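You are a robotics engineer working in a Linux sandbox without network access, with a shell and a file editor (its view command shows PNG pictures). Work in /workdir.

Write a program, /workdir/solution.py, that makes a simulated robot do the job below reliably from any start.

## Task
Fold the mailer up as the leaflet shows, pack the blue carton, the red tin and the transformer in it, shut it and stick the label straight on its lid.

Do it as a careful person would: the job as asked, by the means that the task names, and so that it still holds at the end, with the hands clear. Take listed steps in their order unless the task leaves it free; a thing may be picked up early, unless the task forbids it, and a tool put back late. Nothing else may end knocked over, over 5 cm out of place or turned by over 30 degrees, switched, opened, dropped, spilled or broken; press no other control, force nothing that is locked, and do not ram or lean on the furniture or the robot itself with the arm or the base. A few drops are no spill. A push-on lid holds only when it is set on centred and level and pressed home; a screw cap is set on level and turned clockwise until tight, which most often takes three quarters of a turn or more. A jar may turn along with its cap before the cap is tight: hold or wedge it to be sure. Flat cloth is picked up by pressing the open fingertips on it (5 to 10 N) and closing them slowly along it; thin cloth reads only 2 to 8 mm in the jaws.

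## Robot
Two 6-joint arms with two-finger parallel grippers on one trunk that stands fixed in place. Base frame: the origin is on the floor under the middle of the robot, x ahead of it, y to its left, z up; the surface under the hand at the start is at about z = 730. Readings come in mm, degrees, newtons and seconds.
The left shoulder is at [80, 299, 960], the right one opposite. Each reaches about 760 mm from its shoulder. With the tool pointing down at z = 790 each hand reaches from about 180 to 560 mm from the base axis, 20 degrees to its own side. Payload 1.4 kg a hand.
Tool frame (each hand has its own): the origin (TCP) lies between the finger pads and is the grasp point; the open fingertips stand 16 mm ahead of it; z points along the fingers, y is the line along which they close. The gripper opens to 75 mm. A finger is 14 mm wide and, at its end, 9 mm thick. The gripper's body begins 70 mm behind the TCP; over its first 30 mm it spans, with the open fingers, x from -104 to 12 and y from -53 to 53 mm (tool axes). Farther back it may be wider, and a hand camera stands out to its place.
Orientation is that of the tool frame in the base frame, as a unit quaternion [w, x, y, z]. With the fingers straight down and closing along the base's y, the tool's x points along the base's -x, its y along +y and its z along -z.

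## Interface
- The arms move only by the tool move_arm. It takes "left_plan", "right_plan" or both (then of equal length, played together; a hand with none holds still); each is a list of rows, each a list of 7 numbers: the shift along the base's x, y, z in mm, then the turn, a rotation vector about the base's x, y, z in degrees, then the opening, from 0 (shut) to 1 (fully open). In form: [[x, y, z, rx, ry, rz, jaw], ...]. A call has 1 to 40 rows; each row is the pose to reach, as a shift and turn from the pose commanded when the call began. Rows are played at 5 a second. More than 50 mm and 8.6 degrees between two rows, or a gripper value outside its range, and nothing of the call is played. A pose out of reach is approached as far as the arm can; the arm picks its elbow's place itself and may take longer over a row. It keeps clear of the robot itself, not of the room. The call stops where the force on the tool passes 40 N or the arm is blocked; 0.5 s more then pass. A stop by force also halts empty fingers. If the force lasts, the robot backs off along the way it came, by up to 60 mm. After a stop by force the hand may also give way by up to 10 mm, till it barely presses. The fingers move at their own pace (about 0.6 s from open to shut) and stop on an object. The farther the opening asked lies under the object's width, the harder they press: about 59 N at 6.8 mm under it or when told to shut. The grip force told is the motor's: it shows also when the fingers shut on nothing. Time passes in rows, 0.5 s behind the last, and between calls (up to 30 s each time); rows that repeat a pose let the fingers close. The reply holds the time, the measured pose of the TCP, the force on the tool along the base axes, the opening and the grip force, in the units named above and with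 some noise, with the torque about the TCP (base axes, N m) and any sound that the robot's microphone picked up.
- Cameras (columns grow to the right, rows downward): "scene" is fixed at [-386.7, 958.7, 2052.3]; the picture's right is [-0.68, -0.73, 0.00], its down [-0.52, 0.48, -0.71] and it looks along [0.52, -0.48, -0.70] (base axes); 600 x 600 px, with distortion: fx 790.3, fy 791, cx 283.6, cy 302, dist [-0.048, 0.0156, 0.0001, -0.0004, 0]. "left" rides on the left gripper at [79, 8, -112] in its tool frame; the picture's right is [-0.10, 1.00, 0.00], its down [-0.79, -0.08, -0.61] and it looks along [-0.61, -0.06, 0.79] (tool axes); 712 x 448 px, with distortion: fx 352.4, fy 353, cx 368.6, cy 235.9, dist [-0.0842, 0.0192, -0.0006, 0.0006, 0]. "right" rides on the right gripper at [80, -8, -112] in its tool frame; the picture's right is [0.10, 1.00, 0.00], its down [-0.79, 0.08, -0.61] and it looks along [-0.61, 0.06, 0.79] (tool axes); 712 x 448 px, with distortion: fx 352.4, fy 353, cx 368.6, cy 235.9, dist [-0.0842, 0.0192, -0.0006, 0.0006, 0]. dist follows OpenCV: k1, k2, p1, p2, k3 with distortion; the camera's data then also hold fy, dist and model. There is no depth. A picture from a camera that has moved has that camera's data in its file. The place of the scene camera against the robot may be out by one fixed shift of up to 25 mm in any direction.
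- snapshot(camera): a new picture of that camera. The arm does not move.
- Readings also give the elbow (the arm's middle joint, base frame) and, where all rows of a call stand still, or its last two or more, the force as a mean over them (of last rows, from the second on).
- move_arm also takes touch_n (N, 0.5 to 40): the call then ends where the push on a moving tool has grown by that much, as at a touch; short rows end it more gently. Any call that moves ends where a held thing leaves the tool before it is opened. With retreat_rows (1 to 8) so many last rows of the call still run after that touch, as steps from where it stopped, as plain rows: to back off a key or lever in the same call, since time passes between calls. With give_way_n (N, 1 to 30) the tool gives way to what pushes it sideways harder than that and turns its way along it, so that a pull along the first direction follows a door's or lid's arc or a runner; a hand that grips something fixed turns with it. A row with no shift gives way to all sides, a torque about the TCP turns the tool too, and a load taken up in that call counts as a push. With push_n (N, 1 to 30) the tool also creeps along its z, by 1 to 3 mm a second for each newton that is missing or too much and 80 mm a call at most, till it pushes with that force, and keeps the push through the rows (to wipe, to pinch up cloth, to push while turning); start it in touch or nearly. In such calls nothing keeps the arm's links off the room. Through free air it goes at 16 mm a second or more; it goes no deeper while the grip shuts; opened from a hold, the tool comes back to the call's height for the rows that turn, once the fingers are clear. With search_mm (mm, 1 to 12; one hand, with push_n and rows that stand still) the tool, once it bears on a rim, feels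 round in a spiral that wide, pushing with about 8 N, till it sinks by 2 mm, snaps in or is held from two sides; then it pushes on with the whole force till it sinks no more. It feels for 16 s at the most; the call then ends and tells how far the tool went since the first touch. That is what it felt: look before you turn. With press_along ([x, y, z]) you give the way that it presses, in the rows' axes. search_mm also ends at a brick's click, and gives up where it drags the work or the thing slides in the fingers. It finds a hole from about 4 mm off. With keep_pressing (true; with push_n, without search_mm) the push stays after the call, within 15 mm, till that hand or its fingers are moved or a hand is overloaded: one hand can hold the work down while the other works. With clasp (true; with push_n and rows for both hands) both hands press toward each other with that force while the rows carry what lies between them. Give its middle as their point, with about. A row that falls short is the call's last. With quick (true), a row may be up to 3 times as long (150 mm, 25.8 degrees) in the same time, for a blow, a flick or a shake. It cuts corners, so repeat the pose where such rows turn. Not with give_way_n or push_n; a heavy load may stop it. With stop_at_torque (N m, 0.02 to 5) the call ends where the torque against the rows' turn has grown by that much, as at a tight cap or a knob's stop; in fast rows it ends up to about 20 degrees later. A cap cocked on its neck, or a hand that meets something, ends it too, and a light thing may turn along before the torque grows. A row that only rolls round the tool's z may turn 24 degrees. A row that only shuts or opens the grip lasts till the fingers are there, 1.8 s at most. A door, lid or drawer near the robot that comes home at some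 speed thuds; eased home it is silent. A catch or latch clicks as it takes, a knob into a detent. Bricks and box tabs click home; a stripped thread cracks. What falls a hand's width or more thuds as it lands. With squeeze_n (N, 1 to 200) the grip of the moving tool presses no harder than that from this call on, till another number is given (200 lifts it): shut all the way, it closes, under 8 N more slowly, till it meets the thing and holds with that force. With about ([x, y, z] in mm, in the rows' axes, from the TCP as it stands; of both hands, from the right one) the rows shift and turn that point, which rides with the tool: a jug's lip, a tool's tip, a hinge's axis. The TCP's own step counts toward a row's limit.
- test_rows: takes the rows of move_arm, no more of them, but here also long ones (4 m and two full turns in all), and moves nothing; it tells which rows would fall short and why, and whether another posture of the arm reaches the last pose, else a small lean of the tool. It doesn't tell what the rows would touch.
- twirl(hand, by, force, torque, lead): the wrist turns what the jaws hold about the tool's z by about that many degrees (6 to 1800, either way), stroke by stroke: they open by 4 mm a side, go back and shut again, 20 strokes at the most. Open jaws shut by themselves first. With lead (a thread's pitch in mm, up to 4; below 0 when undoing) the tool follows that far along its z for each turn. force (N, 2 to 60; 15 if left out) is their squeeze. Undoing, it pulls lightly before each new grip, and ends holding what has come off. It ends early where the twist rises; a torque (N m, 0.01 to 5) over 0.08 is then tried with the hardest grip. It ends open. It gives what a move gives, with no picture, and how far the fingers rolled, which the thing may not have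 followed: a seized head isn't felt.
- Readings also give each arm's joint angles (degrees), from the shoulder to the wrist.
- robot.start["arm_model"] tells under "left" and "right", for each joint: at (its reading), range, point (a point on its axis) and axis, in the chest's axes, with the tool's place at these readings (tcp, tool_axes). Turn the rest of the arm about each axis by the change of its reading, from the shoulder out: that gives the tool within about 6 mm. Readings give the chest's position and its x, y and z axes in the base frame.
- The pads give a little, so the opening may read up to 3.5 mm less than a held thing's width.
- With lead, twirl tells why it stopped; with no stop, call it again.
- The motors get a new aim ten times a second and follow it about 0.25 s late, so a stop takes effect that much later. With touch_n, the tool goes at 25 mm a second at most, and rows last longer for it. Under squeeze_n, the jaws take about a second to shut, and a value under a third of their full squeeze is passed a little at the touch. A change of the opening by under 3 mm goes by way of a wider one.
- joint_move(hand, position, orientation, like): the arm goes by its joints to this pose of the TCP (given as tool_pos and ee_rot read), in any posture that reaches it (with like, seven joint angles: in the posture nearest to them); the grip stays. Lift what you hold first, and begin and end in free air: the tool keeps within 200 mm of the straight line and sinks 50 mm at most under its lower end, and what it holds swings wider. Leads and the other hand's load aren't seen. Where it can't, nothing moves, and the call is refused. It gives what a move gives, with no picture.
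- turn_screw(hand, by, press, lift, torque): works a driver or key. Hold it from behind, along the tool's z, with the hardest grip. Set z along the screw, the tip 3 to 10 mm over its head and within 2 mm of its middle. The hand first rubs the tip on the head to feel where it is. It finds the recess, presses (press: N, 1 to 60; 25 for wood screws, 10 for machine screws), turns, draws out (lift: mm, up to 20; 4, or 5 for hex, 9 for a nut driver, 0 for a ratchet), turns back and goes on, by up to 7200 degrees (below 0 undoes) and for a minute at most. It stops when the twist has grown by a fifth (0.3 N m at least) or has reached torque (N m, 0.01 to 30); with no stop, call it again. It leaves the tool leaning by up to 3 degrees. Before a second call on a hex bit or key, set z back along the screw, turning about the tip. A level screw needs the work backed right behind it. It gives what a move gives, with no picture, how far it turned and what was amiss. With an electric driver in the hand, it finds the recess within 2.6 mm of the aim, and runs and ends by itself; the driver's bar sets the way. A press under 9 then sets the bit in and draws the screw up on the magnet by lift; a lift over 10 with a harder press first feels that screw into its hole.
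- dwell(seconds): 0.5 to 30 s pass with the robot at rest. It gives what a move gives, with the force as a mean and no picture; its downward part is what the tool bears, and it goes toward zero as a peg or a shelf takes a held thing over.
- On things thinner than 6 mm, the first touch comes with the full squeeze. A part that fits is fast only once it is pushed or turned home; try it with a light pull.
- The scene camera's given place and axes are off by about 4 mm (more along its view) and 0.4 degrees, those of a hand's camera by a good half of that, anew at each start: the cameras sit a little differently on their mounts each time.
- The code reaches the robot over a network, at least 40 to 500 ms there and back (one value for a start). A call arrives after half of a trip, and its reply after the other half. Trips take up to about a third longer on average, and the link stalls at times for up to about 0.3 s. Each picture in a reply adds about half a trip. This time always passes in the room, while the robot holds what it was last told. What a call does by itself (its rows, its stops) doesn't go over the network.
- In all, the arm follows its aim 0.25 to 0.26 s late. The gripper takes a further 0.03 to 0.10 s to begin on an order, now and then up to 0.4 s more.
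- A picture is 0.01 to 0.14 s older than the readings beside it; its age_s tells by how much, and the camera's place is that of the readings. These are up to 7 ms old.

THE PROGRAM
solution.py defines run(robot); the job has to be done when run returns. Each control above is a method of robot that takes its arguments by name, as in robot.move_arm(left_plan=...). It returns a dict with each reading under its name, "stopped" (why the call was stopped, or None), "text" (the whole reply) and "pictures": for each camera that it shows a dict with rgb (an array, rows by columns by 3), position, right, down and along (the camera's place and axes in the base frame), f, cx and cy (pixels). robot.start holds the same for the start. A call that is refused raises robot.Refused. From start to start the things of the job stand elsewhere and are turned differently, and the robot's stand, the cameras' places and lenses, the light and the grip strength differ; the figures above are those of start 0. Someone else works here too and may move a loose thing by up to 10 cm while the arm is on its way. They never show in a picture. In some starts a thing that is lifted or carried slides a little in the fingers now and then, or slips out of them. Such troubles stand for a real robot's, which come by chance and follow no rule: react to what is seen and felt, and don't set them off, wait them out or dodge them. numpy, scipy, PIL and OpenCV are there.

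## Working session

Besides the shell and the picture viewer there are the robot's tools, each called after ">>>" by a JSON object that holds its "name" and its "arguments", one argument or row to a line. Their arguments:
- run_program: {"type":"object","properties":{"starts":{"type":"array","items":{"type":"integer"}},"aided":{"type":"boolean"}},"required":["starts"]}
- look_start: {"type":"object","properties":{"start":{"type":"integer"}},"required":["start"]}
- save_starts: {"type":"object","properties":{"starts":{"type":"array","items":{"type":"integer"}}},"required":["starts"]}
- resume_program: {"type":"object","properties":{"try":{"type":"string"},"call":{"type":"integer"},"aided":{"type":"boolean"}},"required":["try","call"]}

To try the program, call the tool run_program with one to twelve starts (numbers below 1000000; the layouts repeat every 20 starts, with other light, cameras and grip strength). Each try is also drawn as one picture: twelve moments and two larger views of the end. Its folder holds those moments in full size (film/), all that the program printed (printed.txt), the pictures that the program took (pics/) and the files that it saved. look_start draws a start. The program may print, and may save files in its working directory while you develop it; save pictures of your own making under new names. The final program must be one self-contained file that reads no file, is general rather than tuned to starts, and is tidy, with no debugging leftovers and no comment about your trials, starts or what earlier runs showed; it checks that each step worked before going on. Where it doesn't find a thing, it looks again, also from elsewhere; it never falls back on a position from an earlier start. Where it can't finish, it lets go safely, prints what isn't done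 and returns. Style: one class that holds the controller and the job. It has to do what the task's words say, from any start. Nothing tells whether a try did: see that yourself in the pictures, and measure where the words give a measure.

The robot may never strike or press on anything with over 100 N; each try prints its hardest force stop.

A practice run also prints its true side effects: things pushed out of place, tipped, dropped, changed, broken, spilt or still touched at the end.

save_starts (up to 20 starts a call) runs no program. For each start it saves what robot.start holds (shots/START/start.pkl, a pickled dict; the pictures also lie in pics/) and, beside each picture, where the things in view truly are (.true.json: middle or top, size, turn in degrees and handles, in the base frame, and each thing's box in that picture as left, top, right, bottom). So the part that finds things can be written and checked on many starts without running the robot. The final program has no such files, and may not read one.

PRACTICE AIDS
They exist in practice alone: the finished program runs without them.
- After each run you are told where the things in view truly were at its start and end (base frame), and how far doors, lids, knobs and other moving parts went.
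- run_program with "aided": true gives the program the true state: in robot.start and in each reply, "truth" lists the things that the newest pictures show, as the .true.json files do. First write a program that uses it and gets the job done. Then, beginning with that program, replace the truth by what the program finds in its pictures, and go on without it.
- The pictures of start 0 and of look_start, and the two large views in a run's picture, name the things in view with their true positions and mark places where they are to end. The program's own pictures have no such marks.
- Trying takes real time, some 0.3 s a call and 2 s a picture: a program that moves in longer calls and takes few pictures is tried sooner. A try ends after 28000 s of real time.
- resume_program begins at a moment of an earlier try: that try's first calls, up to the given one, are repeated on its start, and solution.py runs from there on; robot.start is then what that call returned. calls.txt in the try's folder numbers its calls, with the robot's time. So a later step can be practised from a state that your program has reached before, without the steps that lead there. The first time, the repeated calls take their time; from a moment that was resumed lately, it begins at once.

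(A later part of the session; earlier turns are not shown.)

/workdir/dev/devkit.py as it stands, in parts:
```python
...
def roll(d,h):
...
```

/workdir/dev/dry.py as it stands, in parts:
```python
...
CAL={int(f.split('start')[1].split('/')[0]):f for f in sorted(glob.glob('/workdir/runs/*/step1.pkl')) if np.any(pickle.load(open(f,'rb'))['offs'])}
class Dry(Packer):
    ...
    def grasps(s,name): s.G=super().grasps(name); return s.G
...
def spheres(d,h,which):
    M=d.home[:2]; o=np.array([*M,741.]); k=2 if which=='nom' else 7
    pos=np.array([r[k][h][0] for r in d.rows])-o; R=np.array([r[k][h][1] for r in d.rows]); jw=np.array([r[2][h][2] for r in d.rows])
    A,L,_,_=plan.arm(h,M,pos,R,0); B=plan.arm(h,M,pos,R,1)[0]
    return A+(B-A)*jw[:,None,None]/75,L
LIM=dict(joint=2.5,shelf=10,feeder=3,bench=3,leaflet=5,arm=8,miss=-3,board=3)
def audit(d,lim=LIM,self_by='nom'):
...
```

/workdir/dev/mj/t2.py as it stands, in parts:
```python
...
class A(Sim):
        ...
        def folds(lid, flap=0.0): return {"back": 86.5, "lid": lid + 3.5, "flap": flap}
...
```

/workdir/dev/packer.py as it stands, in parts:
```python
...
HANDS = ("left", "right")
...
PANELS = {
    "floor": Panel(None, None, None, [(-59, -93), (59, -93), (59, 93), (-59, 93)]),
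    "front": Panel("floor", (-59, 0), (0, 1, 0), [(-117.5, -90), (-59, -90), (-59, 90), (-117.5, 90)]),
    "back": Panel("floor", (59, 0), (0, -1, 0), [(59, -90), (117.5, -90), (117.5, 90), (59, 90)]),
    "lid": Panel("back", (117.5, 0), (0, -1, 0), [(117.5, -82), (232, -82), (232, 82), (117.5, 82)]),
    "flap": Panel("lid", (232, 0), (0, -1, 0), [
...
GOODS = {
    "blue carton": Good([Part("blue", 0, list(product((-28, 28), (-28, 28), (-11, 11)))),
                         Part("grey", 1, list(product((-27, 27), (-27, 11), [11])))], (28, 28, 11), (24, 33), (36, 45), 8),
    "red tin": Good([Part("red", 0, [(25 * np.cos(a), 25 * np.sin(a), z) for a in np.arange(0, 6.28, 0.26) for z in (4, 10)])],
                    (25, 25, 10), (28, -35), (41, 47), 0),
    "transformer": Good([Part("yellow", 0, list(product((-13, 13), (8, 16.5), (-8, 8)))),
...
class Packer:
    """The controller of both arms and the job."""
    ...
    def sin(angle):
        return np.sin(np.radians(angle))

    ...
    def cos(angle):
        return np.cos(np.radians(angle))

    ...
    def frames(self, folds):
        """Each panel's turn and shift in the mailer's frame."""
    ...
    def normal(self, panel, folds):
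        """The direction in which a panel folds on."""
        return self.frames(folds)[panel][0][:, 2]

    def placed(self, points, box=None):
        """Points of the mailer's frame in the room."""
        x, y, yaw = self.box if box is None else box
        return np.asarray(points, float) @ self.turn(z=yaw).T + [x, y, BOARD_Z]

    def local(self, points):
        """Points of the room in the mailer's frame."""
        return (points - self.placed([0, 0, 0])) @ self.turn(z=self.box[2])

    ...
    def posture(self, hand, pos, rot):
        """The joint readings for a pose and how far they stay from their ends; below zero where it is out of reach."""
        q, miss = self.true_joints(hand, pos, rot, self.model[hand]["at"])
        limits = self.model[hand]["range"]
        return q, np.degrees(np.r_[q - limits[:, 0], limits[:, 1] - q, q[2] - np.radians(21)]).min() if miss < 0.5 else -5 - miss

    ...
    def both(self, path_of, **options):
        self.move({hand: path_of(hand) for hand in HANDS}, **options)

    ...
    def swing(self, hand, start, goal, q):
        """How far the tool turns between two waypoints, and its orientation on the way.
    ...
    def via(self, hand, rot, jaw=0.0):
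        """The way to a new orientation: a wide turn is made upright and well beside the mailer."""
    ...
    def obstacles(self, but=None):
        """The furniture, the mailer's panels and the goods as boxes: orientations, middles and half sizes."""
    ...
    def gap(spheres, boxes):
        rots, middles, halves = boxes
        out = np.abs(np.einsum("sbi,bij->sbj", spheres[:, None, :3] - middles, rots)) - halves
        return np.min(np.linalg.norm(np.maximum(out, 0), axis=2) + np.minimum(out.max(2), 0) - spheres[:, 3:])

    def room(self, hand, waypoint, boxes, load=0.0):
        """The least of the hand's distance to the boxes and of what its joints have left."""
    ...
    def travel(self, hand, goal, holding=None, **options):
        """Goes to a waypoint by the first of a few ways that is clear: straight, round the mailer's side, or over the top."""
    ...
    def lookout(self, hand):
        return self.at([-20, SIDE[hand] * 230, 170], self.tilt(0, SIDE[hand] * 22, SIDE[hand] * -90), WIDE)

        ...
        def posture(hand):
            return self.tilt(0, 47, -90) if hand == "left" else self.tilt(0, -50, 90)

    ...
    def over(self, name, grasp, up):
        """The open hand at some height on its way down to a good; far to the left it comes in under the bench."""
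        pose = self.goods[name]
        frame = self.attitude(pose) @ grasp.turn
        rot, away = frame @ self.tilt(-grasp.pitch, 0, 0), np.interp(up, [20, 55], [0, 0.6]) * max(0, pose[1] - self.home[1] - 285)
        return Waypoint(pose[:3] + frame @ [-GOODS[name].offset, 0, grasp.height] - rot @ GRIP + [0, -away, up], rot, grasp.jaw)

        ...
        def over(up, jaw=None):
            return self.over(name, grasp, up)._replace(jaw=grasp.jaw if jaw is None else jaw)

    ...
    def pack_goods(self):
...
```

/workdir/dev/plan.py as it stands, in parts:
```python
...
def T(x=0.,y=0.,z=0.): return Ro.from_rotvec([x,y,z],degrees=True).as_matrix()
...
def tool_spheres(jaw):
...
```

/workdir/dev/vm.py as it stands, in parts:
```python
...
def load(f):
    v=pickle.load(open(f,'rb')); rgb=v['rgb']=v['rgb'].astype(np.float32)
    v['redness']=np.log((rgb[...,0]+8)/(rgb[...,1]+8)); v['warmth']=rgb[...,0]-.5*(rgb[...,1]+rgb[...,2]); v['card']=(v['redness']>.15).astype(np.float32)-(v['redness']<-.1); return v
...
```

```bash
cd /workdir; for n in 42 26 28; do echo "=== $n"; grep -v "look l\|look r" runs/109_start$n/log.txt | tail -28 | cut -c1-230; done
```

```text
=== 42
  travel #3 r19
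#348 stow:15 tran(300,29,870 y-89 t6) l e(2,-0,2) F(0,-0,-1) w43.5
#349 stow:18 tran(320,29,821 y-88 t5) l e(1,-1,1) F(-1,1,-0) w43.5
#350 stow:18 l e(2,-1,2) F(-2,1,-1) w43.5
#351 stow:19 tran(322,29,766 y-88 t5) l e(2,-1,0) F(-1,2,1) w43.5
#352 stow:20 tran(327,30,759 y-88 t5) l e(2,-1,1) F(-3,2,-0) w43.5
#353 stow:21 tran(327,29,755 y-88 t0) l e(-1,1,1) F(-1,1,-2) w49.5
#354 stow:24 wL=0.1 l e(-1,0,1) F(-0,-1,-1) w74.9
#355 locate:3 l e(-1,0,1) F(-1,0,-1) w74.9 r e(1,0,-0) F(2,0,0) w75.1
  located [357.3  55.3   1.8] err [-1.1 -0.5  0.1] n 397 lid 3
  fit tran [-23.8 -31.7  13.6] [270.   0.   0.] q 0.38 err [-0.8 -4.  -0.4] -2
#362 pack_goods:11 l e(-2,-0,0) F(-0,1,-0) w74.9
== step 7 the lid's wings call 363 clock 695 real 1020
#364 fold_wings:6 r e(0,-0,-3) F(0,-1,2) w45.1
#365 fold_wings:6 M(350,58,743) y2 t0 lid=3.2 r e(1,-1,-3) F(2,-1,5) w1.7
#366 fold_wings:7 M(380,73,742) y-15 t0 lid=4.4 wR=36.9 blue(412,102,755 y-7 t0) red (392,33,754 y12 t0) tran(350,52,755 y-105 t0) r e(-1,0,-2) F(1,0,1) w1.7
#367 fold_wings:9 lid=1.4 wR=17 r e(-2,-0,1) F(3,2,-0) w22.2
#368 locate:3 l e(-1,0,1) F(1,-0,0) w74.9 r e(0,-0,-1) F(-1,1,-1) w74.7
  located [389.5  68.3 -15.5] err [ 1.1 -2.5 -0.3] n 261 lid 120
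  prebent right 55
#375 fold_wings:22 l e(-0,-1,1) F(1,0,0) w45.2 r e(-0,3,-3) F(-1,-1,1) w44.9
#376 fold_wings:23 l e(0,-2,2) F(-2,0,1) w0.1 r e(-0,2,-3) F(0,0,2) w0.0
#377 fold_wings:28 l e(-1,4,2) F(1,-1,-1) w44.4 r e(-2,1,1) F(2,0,-1) w45.5
   ! #378 stopped in row 11 (right hand): the force on the tool passed its limit at 45 N (the readings are from after the stop)
   ! #379 stopped in row 1 (right hand): the force on the tool passed its limit at 44 N (the readings are from after the stop)
#379 fold_wings:22 M(404,70,742) y-19 t0 eFR=90.9 eBR=91 iL=87.2 oR=90.5 blue(436,96,755 y-10 t0) red (411,29,754 y8 t0) tran(370,51,755 y-109 t0) l e(0,0,0) F(3,2,-2) w44.3 r e(0,0,0) F(-1,-2,3) w44.6
FAILED Failed('stopped in row 1 (right hand): the force on the tool passed its limit at 44 N (the readings are from after the stop); the commanded pose is now the measured one') play:370 < move:307 < move:1766 < fold_wings:1281 < 
real 1055 s
=== 26
#353 stow:19 tran(312,26,770 y2 t7) l e(1,-2,-1) F(0,-0,1) w33.4
#354 stow:20 tran(316,26,763 y2 t7) l e(2,-3,-0) F(-2,2,0) w33.4
#355 stow:21 tran(316,25,755 y2 t0) l e(1,-1,0) F(0,1,-1) w39.4
  travel #1 r26
#356 stow:24 l e(-0,-2,-0) F(-2,-1,-1) w74.9
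#357 locate:3 l e(-0,-2,-0) F(-1,-0,-1) w74.9 r e(2,-1,0) F(-2,-0,-0) w74.4
  located [353.6  53.5   2.2] err [ 0.2 -0.6  0.1] n 397 lid 2
  fit tran [-27.5 -29.1  13.6] [2.7 0.  0. ] q 0.41 err [-1.2 -2.7 -0.4] 1
#364 pack_goods:11 l e(0,-1,-0) F(2,1,0) w74.9
== step 7 the lid's wings call 365 clock 695 real 1031
#366 fold_wings:6 r e(1,1,-1) F(-3,-1,-0) w45.3
#367 fold_wings:6 M(342,53,742) y2 t0 lid=2 r e(2,0,-0) F(-1,0,1) w1.7
#368 fold_wings:7 M(358,63,742) y-8 t0 wR=72.3 blue(388,101,755 y-102 t0) red (375,24,754 y-103 t0) tran(328,41,755 y-8 t0) r e(3,0,1) F(-1,-3,-0) w1.6
#369 fold_wings:9 wR=37.3 r e(-2,-2,-1) F(2,1,0) w22.9
#370 locate:3 l e(0,-1,0) F(1,0,-1) w74.9 r e(-1,-0,-1) F(-2,1,-1) w75.0
  located [370.3  63.2  -8.4] err [-0.1 -0.9 -0.5] n 367 lid 43
  prebent right 84
#377 fold_wings:22 wR=45.8 l e(1,-0,0) F(1,0,1) w45.1 r e(-0,-2,-0) F(-1,-0,0) w44.8
#378 fold_wings:23 M(343,83,742) y-9 t0 lid=5.2 wR=17.2 blue(374,117,755 y-102 t0) red (364,40,754 y-103 t0) tran(318,56,755 y-8 t0) l e(1,1,1) F(1,0,-0) w0.1 r e(-4,-2,0) F(1,-1,2) w1.4
#379 fold_wings:28 M(352,87,742) y-14 t0 wR=9.9 blue(384,118,755 y-107 t0) red (368,42,754 y-108 t0) tran(323,62,755 y-13 t0) l e(1,0,1) F(-2,-1,-2) w44.6
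#380 fold_wings:22 M(351,87,742) y-14 t0 l e(3,1,0) F(-2,-0,0) w44.6
#381 fold_wings:23 l e(1,1,0) F(-1,1,0) w0.1
#382 fold_wings:28 wR=8.8 l e(-1,-1,2) F(2,-1,-1) w45.1
#383 fold_wings:22 l e(1,1,-2) F(1,1,1) w45.1
#384 fold_wings:23 l e(1,0,-1) F(0,0,-0) w0.0
#385 fold_wings:28 M(351,88,742) y-14 t0 l e(1,-1,3) F(-0,0,-2) w44.9
FAILED Failed('a wing of the lid was missed') check:895 < fold_wings:1288 < fold_wings:1830 < work:1808 < main:1832 < run:1812
real 1083 s
=== 28
  located [352.   59.1   1.1] err [-0.5  0.8  0.3] n 404 lid 1
  fit red  [ 27.2 -35.5  12.6] [-2.7  0.   0. ] q 0.79 err [ 0.4  1.8 -0.4] -19
  grasp h-10 p17 r5 #0
#334 pick:17 M(360,47,761) y1 t18 wL=0.9 blue(390,85,764 y92 t18) red (390,11,763 y105 t18) l e(-6,-4,-5) F(2,3,5) w60.8
#335 pick:18 M(362,40,779) y0 t38 wL=-1.4 blue(393,78,770 y90 t38) red (396,6,767 y100 t38) l e(-6,-3,-4) F(1,1,2) w61.0
#336 pick:18 M(361,36,780) y1 t40 blue(391,75,771 y91 t40) red (394,3,768 y99 t40) l e(-4,-3,-2) F(3,1,1) w61.0
#337 pick:18 M(360,35,780) y0 t40 l e(-4,-3,-1) F(1,0,-1) w61.0
  fit tran [128.7 156.5  11. ] [258.3   0.    0. ] q 0.72 err [ 0.1 -1.2  0. ] -1
#341 pick:25 M(372,34,791) y0 t57 blue(399,72,773 y90 t57) red (400,0,770 y96 t57) l e(-1,-3,-2) F(0,-0,0) w61.0
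#342 pick:32 M(402,34,801) y0 t87 wL=0.4 blue(418,72,772 y90 t90) red (416,0,769 y90 t90) tran(485,216,752 y-101 t0) l e(-1,-2,-1) F(1,1,0) w43.5
#343 pick:37 tran(485,218,830 y-101 t0) l e(2,-1,2) F(0,0,-3) w43.5
  travel #1 r7
#344 stow:15 tran(311,32,872 y-89 t6) l e(2,-1,-0) F(-1,3,-2) w43.5
#345 stow:18 tran(332,33,823 y-89 t5) l e(1,-2,-1) F(-1,0,1) w43.5
#346 stow:18 tran(332,33,820 y-89 t5) l e(2,-3,0) F(-2,2,-1) w43.5
#347 stow:18 tran(335,30,822 y-89 t5) l e(0,-1,-1) F(0,0,-1) w43.5
#348 stow:19 M(406,34,802) y0 t90 B=90.3 tran(350,32,774 y-88 t6) l e(-12,-4,-9) F(-10,-0,21) w43.5
#349 stow:20 M(408,34,803) y0 t92 blue(420,72,773 y90 t92) red (418,0,770 y89 t92) tran(355,33,774 y-88 t6) l e(-12,-6,-11) F(-14,3,27) w43.5
#350 stow:21 M(415,35,801) y0 t90 blue(428,74,772 y90 t90) red (428,10,769 y90 t90) tran(356,32,752 y-88 t0) l e(0,-1,2) F(1,-0,-2) w49.4
#351 stow:24 tR=89.4 l e(-0,-1,1) F(-0,-0,-1) w74.9
#352 locate:3 l e(-1,-1,1) F(0,0,-1) w74.9 r e(0,0,1) F(-2,0,0) w75.0
  located [345.  -29.4   4.7] err [-61.4 -63.7   4.9] n 21 lid -4
#359 locate:3 l e(-1,-2,-1) F(-3,1,-1) w74.9 r e(-0,1,-1) F(-3,-1,-0) w75.0
  located [466.4  36.   -0.1] err [60.   1.7  0.1] n 96 lid 1
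#366 locate:3 l e(2,0,-2) F(-1,0,0) w74.9 r e(0,1,1) F(3,1,-0) w75.0
  located [466.7 -40.3   9.4] err [ 60.2 -74.6   9.6] n 91 lid -27
FAILED Failed('the mailer is not seen in the shape that it should have') locate:678 < stow:1544 < pack:1562 < pack_goods:1577 < work:1808 < main:1832
real 1051 s
```

View /workdir/runs/109_start42/film.png

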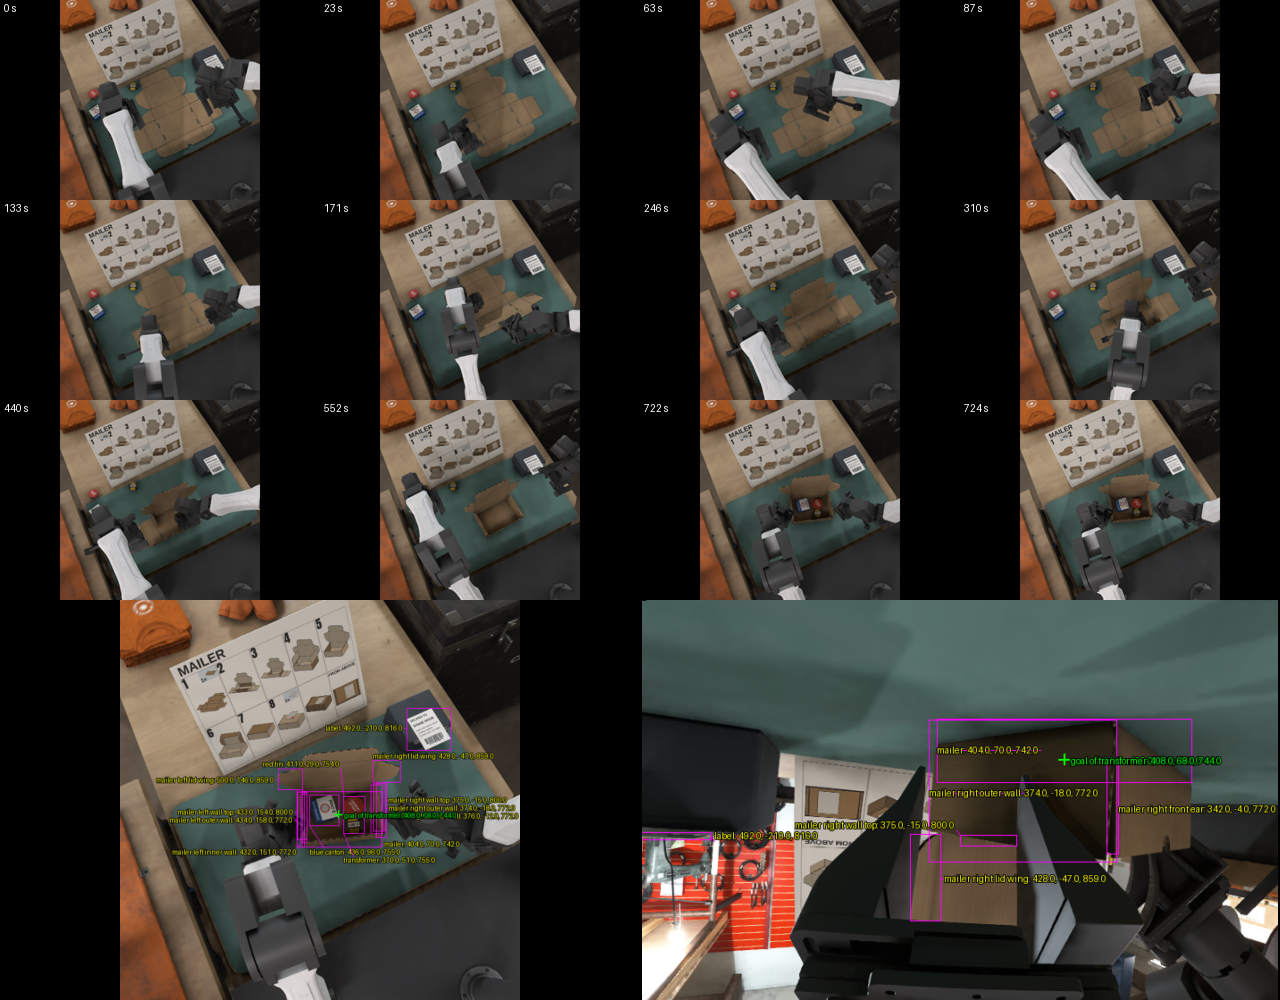

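View /workdir/runs/109_start28/film.png

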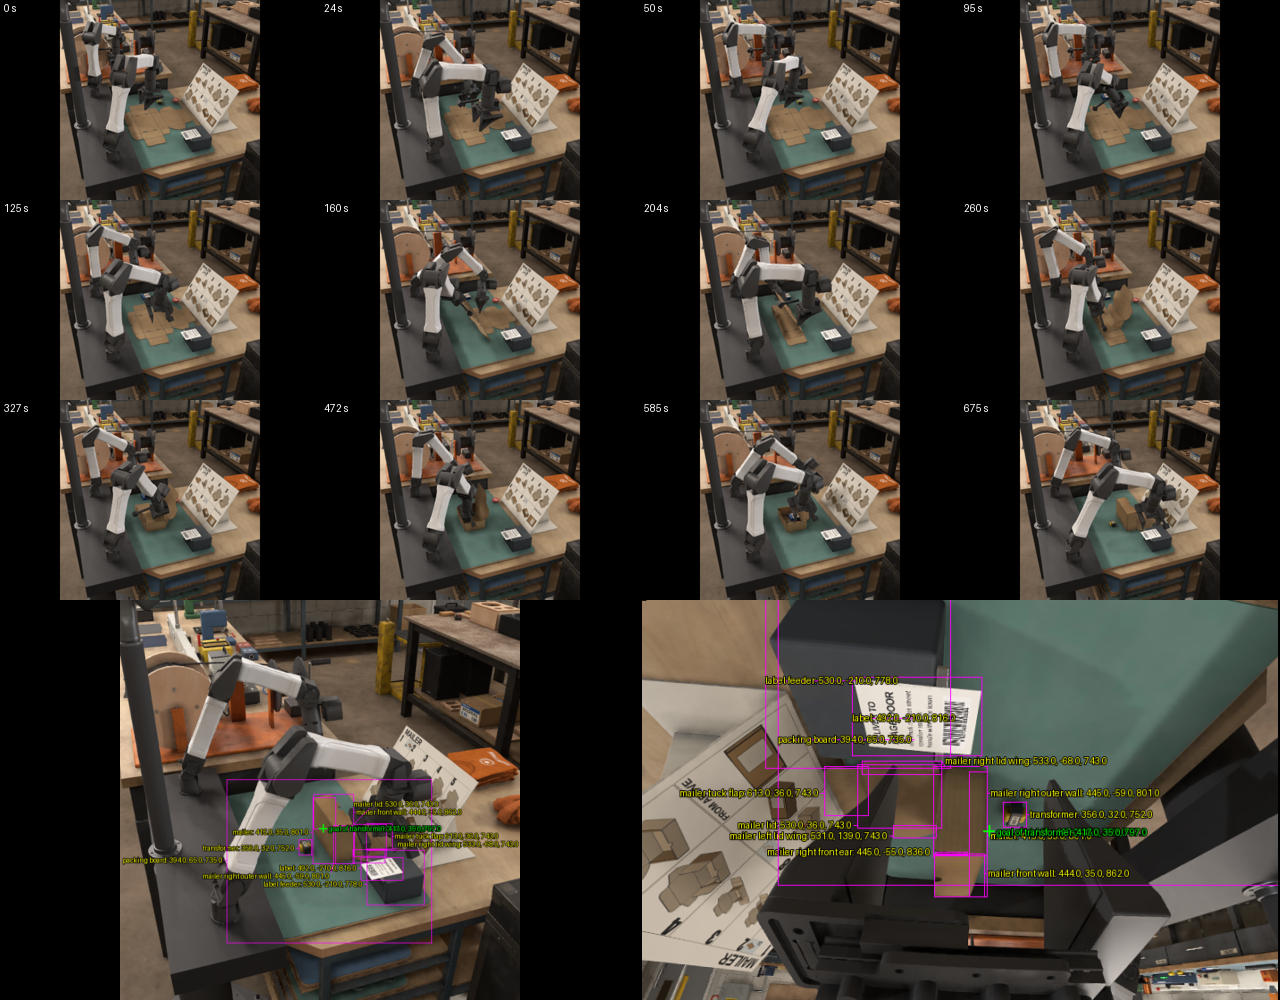

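```bash
cd /workdir; grep -v "look l\|look r" runs/109_start28/log.txt | sed -n '/== step 6/,/#335/p' | cut -c1-200 | grep -v "stow:1[589]\|pick:18" ; echo; grep -v "look l\|look r" runs/107_start28/log.txt | grep "grasp\|travel"; ls runs/109_start28/views | tail -22 | tr '\n' ' '; cat dev/vm.py; sed -n 1,60p dev/plan.py | cut -c1-240
```

```text
== step 6 packing the goods call 269 clock 514 real 810
#270 pack_goods:1 r e(-0,1,-0) F(-2,-0,-1) w75.0
  travel #1 r8
#271 pack_goods:3 l e(-1,-0,-1) F(-2,-1,-1) w74.9
  bench 385.0 abs 450
#275 find_good:7 l e(1,-2,-0) F(-4,0,-0) w74.9
  fit tran [128.3 156.7  11. ] [259.5   0.    0. ] q 0.56 err [ 1.1 -0.2  0. ] 0
#279 find_good:7 l e(-1,0,-2) F(-6,1,-1) w74.9
  fit red  [239.3 172.6   8. ] [ 9.6 -0.3 -0.8] q 0.94 err [ 4.7  2.  -2. ] -11
#283 find_good:7 l e(1,-1,1) F(2,1,0) w74.9
  fit blue [ 58.2 292.5  11. ] [90.4  0.   0. ] q 0.75 err [2.2 0.2 0. ] -1
  grasp h0 p36 r10 #0
#287 pick:17 l e(1,-1,-0) F(0,0,1) w74.9
  fit blue [ 56.3 291.9  11. ] [89.9  0.   0. ] q 0.83 err [ 0.4 -0.4  0. ] -1
#293 pick:25 l e(2,-1,-0) F(-1,-0,2) w74.9
#294 pick:32 blue(413,352,752 y91 t0) l e(0,-0,-0) F(-1,0,3) w54.5
#295 pick:37 blue(410,352,831 y91 t1) l e(1,-1,2) F(-0,0,-3) w54.5
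#301 stow:20 blue(384,94,759 y92 t7) l e(2,-2,-1) F(-1,0,1) w54.5
#302 stow:21 M(361,61,742) y1 t0 blue(385,94,755 y91 t0) l e(0,-0,0) F(1,0,-2) w60.4
#303 stow:24 l e(-1,-1,-0) F(3,0,1) w75.1
#304 locate:3 l e(-1,-1,-0) F(3,-0,0) w75.1 r e(-0,1,0) F(0,-1,1) w75.0
  located [352.6  60.4   0.5] err [ 0.1  0.1 -0.4] n 391 lid 1
  fit blue [24.  31.3 13.6] [90.4  0.   0. ] q 0.64 err [-0.1 -1.4 -0.4] -1
  grasp h-5 p41 r7 #0
#311 pick:17 l e(1,-0,-2) F(-3,0,2) w66.7
  fit red  [233.3 173.7  10. ] [18.5  0.   0. ] q 0.94 err [0.  0.6 0. ] -2
#317 pick:25 l e(1,-0,-1) F(-2,1,2) w66.7
#318 pick:32 l e(-0,-1,-2) F(-1,-1,1) w48.6
#319 pick:37 red (590,237,826 y108 t1) l e(1,-1,4) F(-0,-0,-2) w48.6
  travel #3 r19
#324 stow:20 red (388,25,757 y105 t6) l e(2,-2,-0) F(-4,1,6) w48.6
#325 stow:21 M(361,59,742) y1 t0 blue(387,97,755 y92 t0) red (388,23,754 y106 t0) l e(0,1,2) F(1,-1,-1) w54.5
#326 stow:24 l e(1,-1,-0) F(-3,-0,-1) w74.8
#327 locate:3 l e(0,-2,-0) F(-1,-0,-0) w74.8 r e(0,-0,1) F(2,0,0) w75.0
  located [352.   59.1   1.1] err [-0.5  0.8  0.3] n 404 lid 1
  fit red  [ 27.2 -35.5  12.6] [-2.7  0.   0. ] q 0.79 err [ 0.4  1.8 -0.4] -19
  grasp h-10 p17 r5 #0
#334 pick:17 M(360,47,761) y1 t18 wL=0.9 blue(390,85,764 y92 t18) red (390,11,763 y105 t18) l e(-6,-4,-5) F(2,3,5) w60.8

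232_left.pkl 244_left.pkl 247_right.pkl 260_left.pkl 263_right.pkl 274_left.pkl 278_left.pkl 282_left.pkl 286_left.pkl 292_left.pkl 307_left.pkl 310_right.pkl 316_left.pkl 330_left.pkl 333_right.pkl 340_left.pkl 355_left.pkl 358_right.pkl 362_left.pkl 365_right.pkl 369_left.pkl 372_right.pkl import sys,pickle,numpy as np,cv2
def load(f):
    v=pickle.load(open(f,'rb')); rgb=v['rgb']=v['rgb'].astype(np.float32)
    v['redness']=np.log((rgb[...,0]+8)/(rgb[...,1]+8)); v['warmth']=rgb[...,0]-.5*(rgb[...,1]+rgb[...,2]); v['card']=(v['redness']>.15).astype(np.float32)-(v['redness']<-.1); return v
def mont(ims,cols,scale,out='/workdir/pics/m.png',names=None):
    ims=[cv2.resize(np.ascontiguousarray(i).astype(np.uint8),None,fx=scale,fy=scale,interpolation=cv2.INTER_AREA) for i in ims]
    H=max(i.shape[0] for i in ims); W=max(i.shape[1] for i in ims); M=np.zeros((H*((len(ims)+cols-1)//cols),W*cols,3),np.uint8)
    for k,i in enumerate(ims):
        if names: cv2.putText(i,names[k],(2,12),0,.45,(255,255,0),1)
        M[k//cols*H:k//cols*H+i.shape[0],k%cols*W:k%cols*W+i.shape[1]]=i
    cv2.imwrite(out,M[...,::-1])
if __name__=='__main__':
    fs=sys.argv[3:]; mont([load(f)['rgb'] for f in fs],int(sys.argv[1]),float(sys.argv[2]),names=[f.split('/')[-3][4:]+' '+f.split('/')[-1][:-4] for f in fs])
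"""vectorised clearance planner. everything in the mailer frame (z above the board)."""
import numpy as np,cv2
from scipy.spatial.transform import Rotation as Ro
np.set_printoptions(precision=1,suppress=True,linewidth=170)
def T(x=0.,y=0.,z=0.): return Ro.from_rotvec([x,y,z],degrees=True).as_matrix()
DOWN=np.diag([-1.,1,-1]); c=lambda a:np.cos(np.radians(a)); s=lambda a:np.sin(np.radians(a))
U=lambda v:v/np.linalg.norm(v,axis=-1,keepdims=True)
LAY=[(316,52),(322,166),(378,175),(425,60)]
def ori(lean,toward,yaw):
    """top of the tool leans by `lean` toward compass direction `toward` (0=+x, 90=+y); yaw about own axis"""
    return T(-lean*s(toward),lean*c(toward),0)@T(z=yaw)@DOWN
def tool_spheres(jaw):
    S=[];L=[]
    for sg in(-1,1):
        y=sg*37.5*jaw
        for z,x0,th in((12.2,-7,7.5),(5,-13,8),(-3,-21,10),(-13,-31,13),(-25,-43,16),(-38,-55,19),(-52,-85,23)):
            r=th/2
            for x in np.linspace(x0+r,7-r,int((7-x0)/th)+1): S.append((x,y+sg*r,z,r)); L.append(('tip' if z>0 else 'fin')+'-+'[sg>0])
    for x in np.linspace(-91,-1,6):
        for y in np.linspace(-40,40,5): S.append((x,y,-80,15)); L.append('body')
    for x in(-99,7):
        for y in(-48,48):
            for z in(-75,-95): S.append((x,y,z,6)); L.append('body')
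    for z in(-110,-130,-151,-171): S.append((-44,0,z,33)); L.append('wrist')
    S+= [(88,0,-127,19),(60,0,-115,8),(35,0,-105,8),(10,0,-100,10)]; L+=['cam']*4
    return np.array(S),L
def arm(hand,M,pos,R,jaw):
    """pos (N,3) TCP in the mailer frame, R (N,3,3). returns spheres (N,K,4), labels, joint margin (N), joints"""
    base=np.array([60-M[0],(300 if hand=='left' else -300)-M[1],219.])
    W=pos+R@np.array([-44,0,-166.]); t=R[:,:,2]
    r=W-base; r[:,2]=0; r=U(r); n=np.cross([0,0,1.],r); Z=np.array([0,0,1.])
    l=U(t-np.sum(t*n,1,keepdims=True)*n); u=np.cross(l,n)
    j6=90+np.degrees(np.arcsin(np.clip(np.sum(t*n,1),-1,1)))
    J5=W-74*l; Sh=base+20*r; d=J5-Sh; a=np.sum(d*r,1); b=d[:,2]; D=np.hypot(a,b)
    ce=(D**2-264**2-252.2**2)/(2*264*252.2); el=np.arccos(np.clip(ce,-1,1))
    j2=np.arctan2(a,b)-np.arctan2(252.2*np.sin(el),264+252.2*np.cos(el))
    E=Sh+264*(np.sin(j2)[:,None]*r+np.cos(j2)[:,None]*Z)
    j5=(np.degrees(np.arctan2(np.sum(l*r,1),l[:,2])-j2-el)-13.76+180)%360-180
    j7=np.degrees(np.arctan2(np.sum(np.cross(-R[:,:,0],u)*t,1),np.sum(-R[:,:,0]*u,1)))
    j4=np.degrees(el)+13.76
    marg=np.min([88-abs(j5),88-abs(j6-90),118-abs(j7),j4-35,175-j4],0)
    S,L=tool_spheres(jaw); out=[np.concatenate([pos[:,None]+np.einsum('nij,kj->nki',R,S[:,:3]),np.broadcast_to(S[None,:,3:],(len(pos),len(S),1))],2)]; L=list(L)
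    def add(a,b,rad,k,name):
        w=np.linspace(0,1,k)[None,:,None]; P=a[:,None]*(1-w)+b[:,None]*w
        out.append(np.concatenate([P,np.full(P.shape[:2]+(1,),rad)],2)); L.extend([name]*k)
    add(W+45*u,W+80*u,31,3,'motor'); add(W+60*u,J5+10*u,28,3,'link4'); add(J5-12*n,J5+12*n,34,2,'j5'); add(J5,E,30,8,'fore')
    return np.concatenate(out,1),np.array(L),marg,np.stack([np.degrees(j2),j4,j5,j6,j7],1)
def boxd(S,lo,hi):
    q=np.maximum(np.array(lo)-S[...,:3],S[...,:3]-np.array(hi))
    return np.linalg.norm(np.maximum(q,0),axis=-1)+np.minimum(q.max(-1),0)-S[...,3]
def rect(x0,x1,y0,y1): return [(x0,y0),(x1,y0),(x1,y1),(x0,y1)]
PAN={'floor':(None,None,None,rect(-59,59,-93,93)),'F':('floor',(-59,0),(0,1,0),rect(-117.5,-59,-90,90)),'B':('floor',(59,0),(0,-1,0),rect(59,117.5,-90,90)),
 'lid':('B',(117.5,0),(0,-1,0),rect(117.5,232,-82,82)),'flap':('lid',(232,0),(0,-1,0),[(232,-78),(270,-78),(284,-62),(284,62),(270,78),(232,78)])}
for k,g in(('L',1),('R',-1)):
    m=lambda P,sx=1:[(sx*x,g*y) for x,y in P]; ear=[(62,90),(115.5,90),(113.5,120),(99.5,146),(62,146)]
    PAN['eF'+k]=('F',(0,90*g),(g,0,0),m(ear,-1)); PAN['eB'+k]=('B',(0,90*g),(g,0,0),m(ear))
    PAN['w'+k]=('lid',(0,82*g),(g,0,0),m([(119,82),(226,82),(208,132),(168,132),(137,113),(122,94)]))
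    PAN['o'+k]=('floor',(0,93*g),(g,0,0),m(rect(-60.5,60.5,93,151.5))); PAN['t'+k]=('o'+k,(0,151.5*g),(g,0,0),m(rect(-57,57,151.5,158.5))); PAN['i'+k]=('t'+k,(0,158.5*g),(g,0,0),m(rect(-55,55,158.5,216)))
def frames(A):
    F={}
```

```bash
cd /workdir; cat > dev/t1.py <<'EOF'
import sys; sys.path.insert(0,'/workdir/dev')
from dry import *
import plan
D=pickle.load(open('/workdir/runs/109_start28/step6.pkl','rb'))
d=Dry(8); d.error=D['error']; d.home=D['home']; d.offs=D['offs']; d.bench=385.; d.folds=D['folds']; d.folds['lid']=1
d.box=np.array([352.,59.1,1.1]); print({k:round(v) for k,v in d.folds.items()})
d.goods={'transformer':np.r_[d.placed([128.7,156.5,11]),259.5,0,0]}
d.both(lambda h:d.via(h,d.lookout(h).rot)+[d.lookout(h)]); d.rows=[]
boxes=d.obstacles('transformer')
for g in d.grasps('transformer')[:6]: print(g.pitch,[round(d.room('left',d.over('transformer',g,u),boxes)) for u in (0,20,45,80)])
g=d.grasps('transformer')[0]
d.travel('left',d.over('transformer',g,80))
panels=[b[-len(PANELS):] for b in d.obstacles('transformer')]
for r in d.rows:
    pos,R=r[7]['left']; S,L=plan.tool_spheres(r[2]['left'][2]/75); W=np.c_[S[:,:3]@R.T+pos,S[:,3]]
    gs=[d.gap(W[i:i+1],panels) for i in range(len(W))]; i=np.argmin(gs)
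    print(d.local(pos),'room %.0f'%d.room('left',(pos,R,g.jaw),d.obstacles(),34),'fine %.0f'%gs[i],L[i],S[i],d.local(W[i,:3]))
EOF
python3 dev/t1.py; python3 dev/vm.py 2 0.8 runs/109_start28/views/{330_left,340_left}.pkl
```

```text
{'floor': 0, 'front': 87, 'back': 85, 'lid': 1, 'flap': 0, 'left front ear': 91, 'left back ear': 91, 'left wing': 0, 'left outer': 90, 'left top': 87, 'left inner': 93, 'right front ear': 91, 'right back ear': 91, 'right wing': 0, 'right outer': 90, 'right top': 87, 'right inner': 93}
17 [6, 5, 3, 9]
23 [-3, -5, -6, 0]
11 [11, 15, 13, 19]
17 [-1, -2, -3, 5]
29 [-63, -64, -66, -58]
23 [-5, -6, -8, -1]
[ -7.9 238.3 178.1] room 27 fine 97 fin+ [-35.   38.5 -25.    8. ] [ 33.1 219.6 214.1]
[  4.2 240.7 171.4] room 31 fine 94 fin+ [-73.5  42.  -52.   11.5] [ 56.9 201.9 246.2]
[ 16.2 243.  164.7] room 34 fine 94 fin+ [-73.5  42.  -52.   11.5] [ 73.5 210.1 239. ]
[ 28.3 245.3 158. ] room 38 fine 87 fin- [-73.5 -42.  -52.   11.5] [ 13.9 181.7 233. ]
[ 40.4 247.7 151.3] room 41 fine 73 fin- [-73.5 -42.  -52.   11.5] [ 33.7 182.4 225.9]
[ 52.5 250.  144.6] room 43 fine 63 fin- [-73.5 -42.  -52.   11.5] [ 53.6 183.9 218.8]
[ 52.5 250.  144.6] room 43 fine 63 fin- [-73.5 -42.  -52.   11.5] [ 53.6 183.9 218.8]
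[ 52.5 250.  144.6] room 43 fine 63 fin- [-73.5 -42.  -52.   11.5] [ 53.6 183.9 218.8]
[ 64.6 234.5 137.9] room 47 fine 46 fin- [-73.5 -42.  -52.   11.5] [ 73.6 168.6 211.7]
[ 76.6 219.1 131.2] room 31 fine 31 fin- [-45.5 -40.  -38.    9.5] [ 77.1 169.  182.3]
[ 88.7 203.6 124.5] room 21 fine 21 fin- [-31.2 -40.  -38.    9.5] [ 83.5 160.7 170.8]
[100.8 188.2 117.8] room 15 fine 11 fin- [-21.8 -42.  -52.   11.5] [ 87.9 148.4 174.3]
[112.9 172.7 111.1] room 9 fine 5 fin- [ -4.5 -42.  -52.   11.5] [ 89.2 136.5 162.3]
[125.  157.3 104.4] room 9 fine 9 body [  7. -48. -75.   6.] [ 87.3 116.  174.1]
```

View /workdir/pics/m.png

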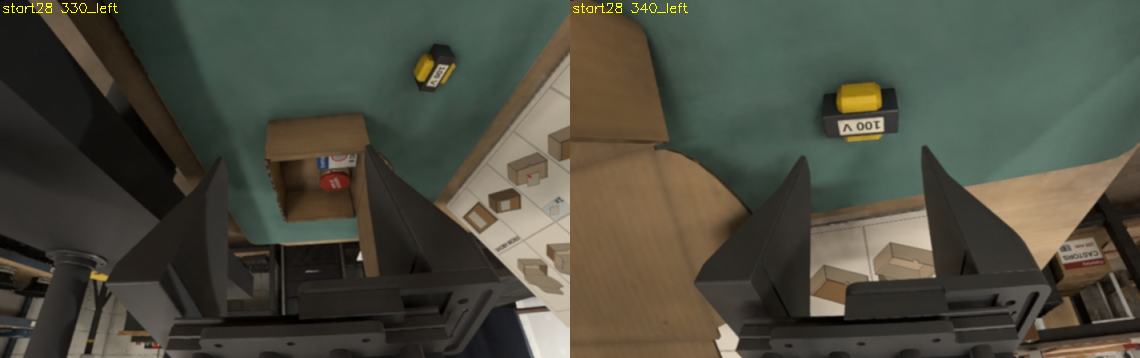

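```bash
cd /workdir; cat >> dev/t1.py <<'EOF'
print('straight')
a=d.lookout('left'); b=d.over('transformer',g,80)
turn,between=d.swing('left',a,b,d.posture('left',a.pos,a.rot)[0]); print(turn,np.linalg.norm(b.pos-a.pos))
for k in np.linspace(0,1,25)[8:]:
    pos,R=a.pos+k*(b.pos-a.pos),between(k); S,L=plan.tool_spheres(g.jaw/75); W=np.c_[S[:,:3]@R.T+pos,S[:,3]]
    gs=[d.gap(W[i:i+1],panels) for i in range(len(W))]; i=np.argmin(gs)
    print('%.2f'%k,d.local(pos),'room %.0f'%d.room('left',(pos,R,g.jaw),d.obstacles(),34),'fine %.0f'%gs[i],L[i],S[i],d.local(W[i,:3]))
EOF
python3 dev/t1.py | sed -n '/straight/,$p'; grep -v "look l\|look r" runs/109_start28/log.txt | grep -o "B=[0-9.]*\|lid=[-0-9.]*" | tail -8 | tr '\n' ' '; for f in runs/10[4-9]_*/log.txt; do grep -h "  grasp\|  travel\|  peek" $f | grep -o "^  [a-z]* .*r-\?[0-9]*" | sed 's/h-\?[0-9]* p[0-9]*//; s/#[0-9]*//; s/ roll//' ; done | awk '{print $1,$2}' | sort | uniq -c | sort -k2,2 -k3.2n | awk '{printf "%s %s x%s; ",$2,$3,$1}'
```

```text
straight
82.78919812621005 183.52448455555137
0.33 [ 28.3 209.8 158. ] room 35 fine 64 body [-91. -20. -80.  15.] [ 42.4 142.6 259.9]
0.38 [ 34.4 206.5 154.7] room 36 fine 56 body [-91. -40. -80.  15.] [ 34.9 129.7 256.6]
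0.42 [ 40.4 203.2 151.3] room 37 fine 46 body [-91. -40. -80.  15.] [ 45.5 125.7 252.6]
0.46 [ 46.4 199.9 148. ] room 32 fine 36 body [-99. -48. -75.   6.] [ 54.6 110.  245.9]
0.50 [ 52.5 196.6 144.6] room 25 fine 28 body [-99. -48. -75.   6.] [ 65.7 106.7 241.9]
0.54 [ 58.5 193.3 141.3] room 17 fine 18 fin- [-35.  -38.5 -25.    8. ] [ 49.1 147.1 174.5]
0.58 [ 64.6 190.1 137.9] room 8 fine 8 fin- [-35.  -38.5 -25.    8. ] [ 57.7 143.2 170.9]
0.62 [ 70.6 186.8 134.6] room -0 fine 0 fin- [-35.  -38.5 -25.    8. ] [ 66.4 139.5 167.4]
0.67 [ 76.7 183.5 131.2] room -4 fine -4 fin- [-35.  -38.5 -25.    8. ] [ 75.1 135.9 163.9]
0.71 [ 82.7 180.2 127.9] room 3 fine -3 fin- [-31.2 -40.  -38.    9.5] [ 77.4 135.3 172.2]
0.75 [ 88.7 176.9 124.5] room 5 fine -2 fin- [-16.8 -40.  -38.    9.5] [ 73.9 139.1 165.4]
0.79 [ 94.8 173.7 121.2] room 0 fine -2 fin- [ -4.5 -42.  -52.   11.5] [ 67.5 140.5 172.6]
0.83 [100.8 170.4 117.8] room -0 fine -7 fin- [ -4.5 -42.  -52.   11.5] [ 75.1 135.8 169.1]
0.88 [106.9 167.1 114.5] room 6 fine -3 fin- [ -4.5 -42.  -52.   11.5] [ 82.8 131.2 165.6]
0.92 [112.9 163.8 111.1] room 7 fine 5 fin- [ -4.5 -42.  -52.   11.5] [ 90.4 126.7 162.2]
0.96 [118.9 160.5 107.8] room 7 fine 5 body [  7. -48. -75.   6.] [ 79.7 121.1 177.6]
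1.00 [125.  157.3 104.4] room 9 fine 9 body [  7. -48. -75.   6.] [ 87.3 116.  174.1]
B=119 B=134 B=72.6 B=67.1 B=88.1 lid=-0.9 B=87.1 B=90.3 grasp r-9 x1; grasp r0 x1; grasp r4 x7; grasp r5 x11; grasp r6 x11; grasp r8 x12; grasp r11 x19; grasp r7 x20; grasp r9 x24; grasp r10 x29; peek r6 x4; travel r25 x1; travel r30 x1; travel r35 x1; travel r21 x2; travel r22 x2; travel r24 x2; travel r32 x2; travel r14 x3; travel r27 x3; travel r31 x3; travel r10 x4; travel r12 x4; travel r33 x4; travel r4 x4; travel r13 x5; travel r20 x5; travel r23 x5; travel r6 x5; travel r28 x6; travel r26 x7; travel r9 x7; travel r11 x8; travel r15 x8; travel r18 x8; travel r19 x8; travel r29 x8; travel r5 x8; travel r8 x8; travel r16 x10; travel r17 x10; travel r7 x10; travel r34 x11; 
```

```bash
cd /workdir; cp -r src dev/src_109; cp dev/packer.py dev/packer_109.py; cat > dev/t2.py <<'EOF'
"""clearance of the left arm to the standing lid during packing, over layouts and moved goods"""
import sys,time; sys.path.insert(0,'/workdir/dev')
from dry import *
import plan
UP=[i for i,n in enumerate(PANELS) if n in('lid','flap','left wing','right wing')]
def pts(d):
    P=[]
    for n,(rot,sh) in d.frames(d.folds).items():
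        if n in('lid','flap','left wing','right wing'):
            o=np.array(PANELS[n].outline,float); g=np.array([(x,y) for x in np.arange(115,290,5.) for y in np.arange(-135,135,5.)])
            g=g[[cv2.pointPolygonTest(o.astype(np.float32),tuple(p),False)>=0 for p in g]]
            e=np.vstack([a+(b-a)*np.linspace(0,1,12)[:,None] for a,b in zip(o,np.roll(o,1,0))])
            P.append(np.c_[np.vstack([g,e]),np.full(len(g)+len(e),1.3)]@rot.T+sh)
    return d.placed(np.vstack(P))
def job(a):
    from scipy.spatial import cKDTree
    n,seed=a; R=np.random.default_rng(1000*n+seed); d=Dry(n,n if n in CAL else None); t0=time.process_time()
    d.box=np.array([max(352,d.home[0]),d.home[1]-7,1.5])+R.normal(size=3)*[3,3,1.5]*(seed>0)
    d.folds.update(front=86,back=86+R.normal()*1.5*(seed>0),lid=1,**{h+e:v for h in HANDS for e,v in((' front ear',90),(' back ear',90),(' outer',89.5),(' top',88),(' inner',92))})
    if seed:
        for _ in range(99):
            k=R.choice(list(GOODS)); t=dict(d.T[k]); a_=R.uniform(0,6.28); c=np.array(t['centre'])+[65*np.cos(a_),65*np.sin(a_),0]
            x,y=c[:2]-d.home[:2]
            if min(np.linalg.norm(c[:2]-d.T[o]['centre'][:2]) for o in GOODS if o!=k)>66 and 40<x<285 and 135<y<335 and (x>105 or y>185):
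                t['centre']=c; t['yaw']+=R.uniform(-20,20); d.T[k]=t; break
    d.both(lambda h:d.via(h,d.lookout(h).rot)+[d.lookout(h)]); d.rows=[]; d.t=0; msg=''
    chk=[]; d.check=lambda ok,why: chk.append(why) if not ok and 'packed' not in why else None
    try: d.pack_goods()
    except Packer.Failed as e: msg='FAILED %s'%e
    cpu=time.process_time()-t0
    S,L=spheres(d,'left','true'); S=S+[*d.home[:2],741,0]; T=cKDTree(pts(d)); out={}
    for i in range(1,len(S)):
        for w in(.33,.66,1):
            s_=S[i-1]*(1-w)+S[i]*w; g=T.query(s_[:,:3])[0]-s_[:,3]-1.3; tag=d.rows[i][0]
            out[tag]=min(out.get(tag,(99,'')),(g.min(),str(L[g.argmin()])))
    bad=audit(d,{**LIM,'joint':0,'shelf':4,'arm':0,'board':0})
    lim=float(os.environ.get('L',9))
    return '%d/%d t%.0f cpu%.0f %s %s'%(n,seed,d.t,cpu,msg,' '.join(chk))+' '.join('%s=%.0f%s'%(k,*v) for k,v in out.items() if v[0]<lim)+' '.join(' !%s %s %.0f%s'%(k[0],k[2],*v) for k,v in bad.items())+(' | '+'; '.join(d.notes) if os.environ.get('N') else '')
if __name__=='__main__':
    from multiprocessing import Pool
    ns=eval(sys.argv[1]); seeds=eval(sys.argv[2])
    for l in Pool(2).imap(job,[(n,s) for n in ns for s in seeds]): print(l,flush=True)
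EOF
time python3 dev/t2.py "range(20)" "[0,1]"
```

```text
0/0 t91 cpu8  
0/1 t92 cpu12  
1/0 t93 cpu5  travel:24=8cam pick:18=9cam pick:37=8cam
1/1 t93 cpu4  travel:24=9fin+ stow:19=7motor stow:20=1motor stow:21=1motor
2/0 t94 cpu9  
2/1 t90 cpu7  
3/0 t92 cpu7  
3/1 t94 cpu6  travel:24=8body stow:19=6motor stow:20=0motor stow:21=0motor
4/0 t119 cpu17  stow:19=9motor stow:20=3motor stow:21=3motor
4/1 t118 cpu16  travel:24=7body stow:20=6motor stow:21=6motor
5/0 t116 cpu7  travel:24=8fin+ stow:20=4motor stow:21=4motor
5/1 t92 cpu9  travel:24=7fin+ stow:19=6motor stow:20=1motor stow:21=1motor
6/0 t96 cpu7  
6/1 t100 cpu8  
7/0 t116 cpu10  
7/1 t90 cpu9  stow:20=9fin- stow:21=9fin+
8/0 t89 cpu5  
8/1 t90 cpu5  
9/0 t94 cpu6  
9/1 t92 cpu5  stow:18=8body stow:19=8motor stow:20=2motor stow:21=2motor
10/0 t95 cpu10  
10/1 t93 cpu11  travel:24=8fin+
11/0 t93 cpu8  
11/1 t91 cpu6  travel:24=8body
12/0 t92 cpu5  travel:24=8fin+ stow:20=5motor stow:21=5motor
12/1 t91 cpu4  
13/0 t121 cpu10  travel:24=6cam pick:18=8cam pick:37=6cam
13/1 t121 cpu9  travel:24=-2cam
14/0 t91 cpu7  stow:20=8motor stow:21=8motor
14/1 t91 cpu8  stow:19=8motor stow:20=2motor stow:21=2motor
15/0 t91 cpu6  
15/1 t91 cpu6  
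16/0 t92 cpu6  
16/1 t92 cpu6  pick:18=5fin- pick:25=5fin- stow:20=8body stow:21=8body
17/0 t92 cpu6  travel:24=6body stow:20=5motor stow:21=5motor
17/1 t119 cpu7  travel:24=6fin+ stow:19=7motor stow:20=2motor stow:21=2motor
18/0 t122 cpu45  travel:24=8cam
18/1 t120 cpu16  stow:18=7body stow:19=3motor stow:20=-2motor stow:21=-2motor
19/0 t92 cpu6  travel:24=7body stow:19=8motor stow:20=3motor stow:21=3motor
19/1 t90 cpu5  
real	3m26.451s
user	6m28.544s
sys	0m0.955s
```

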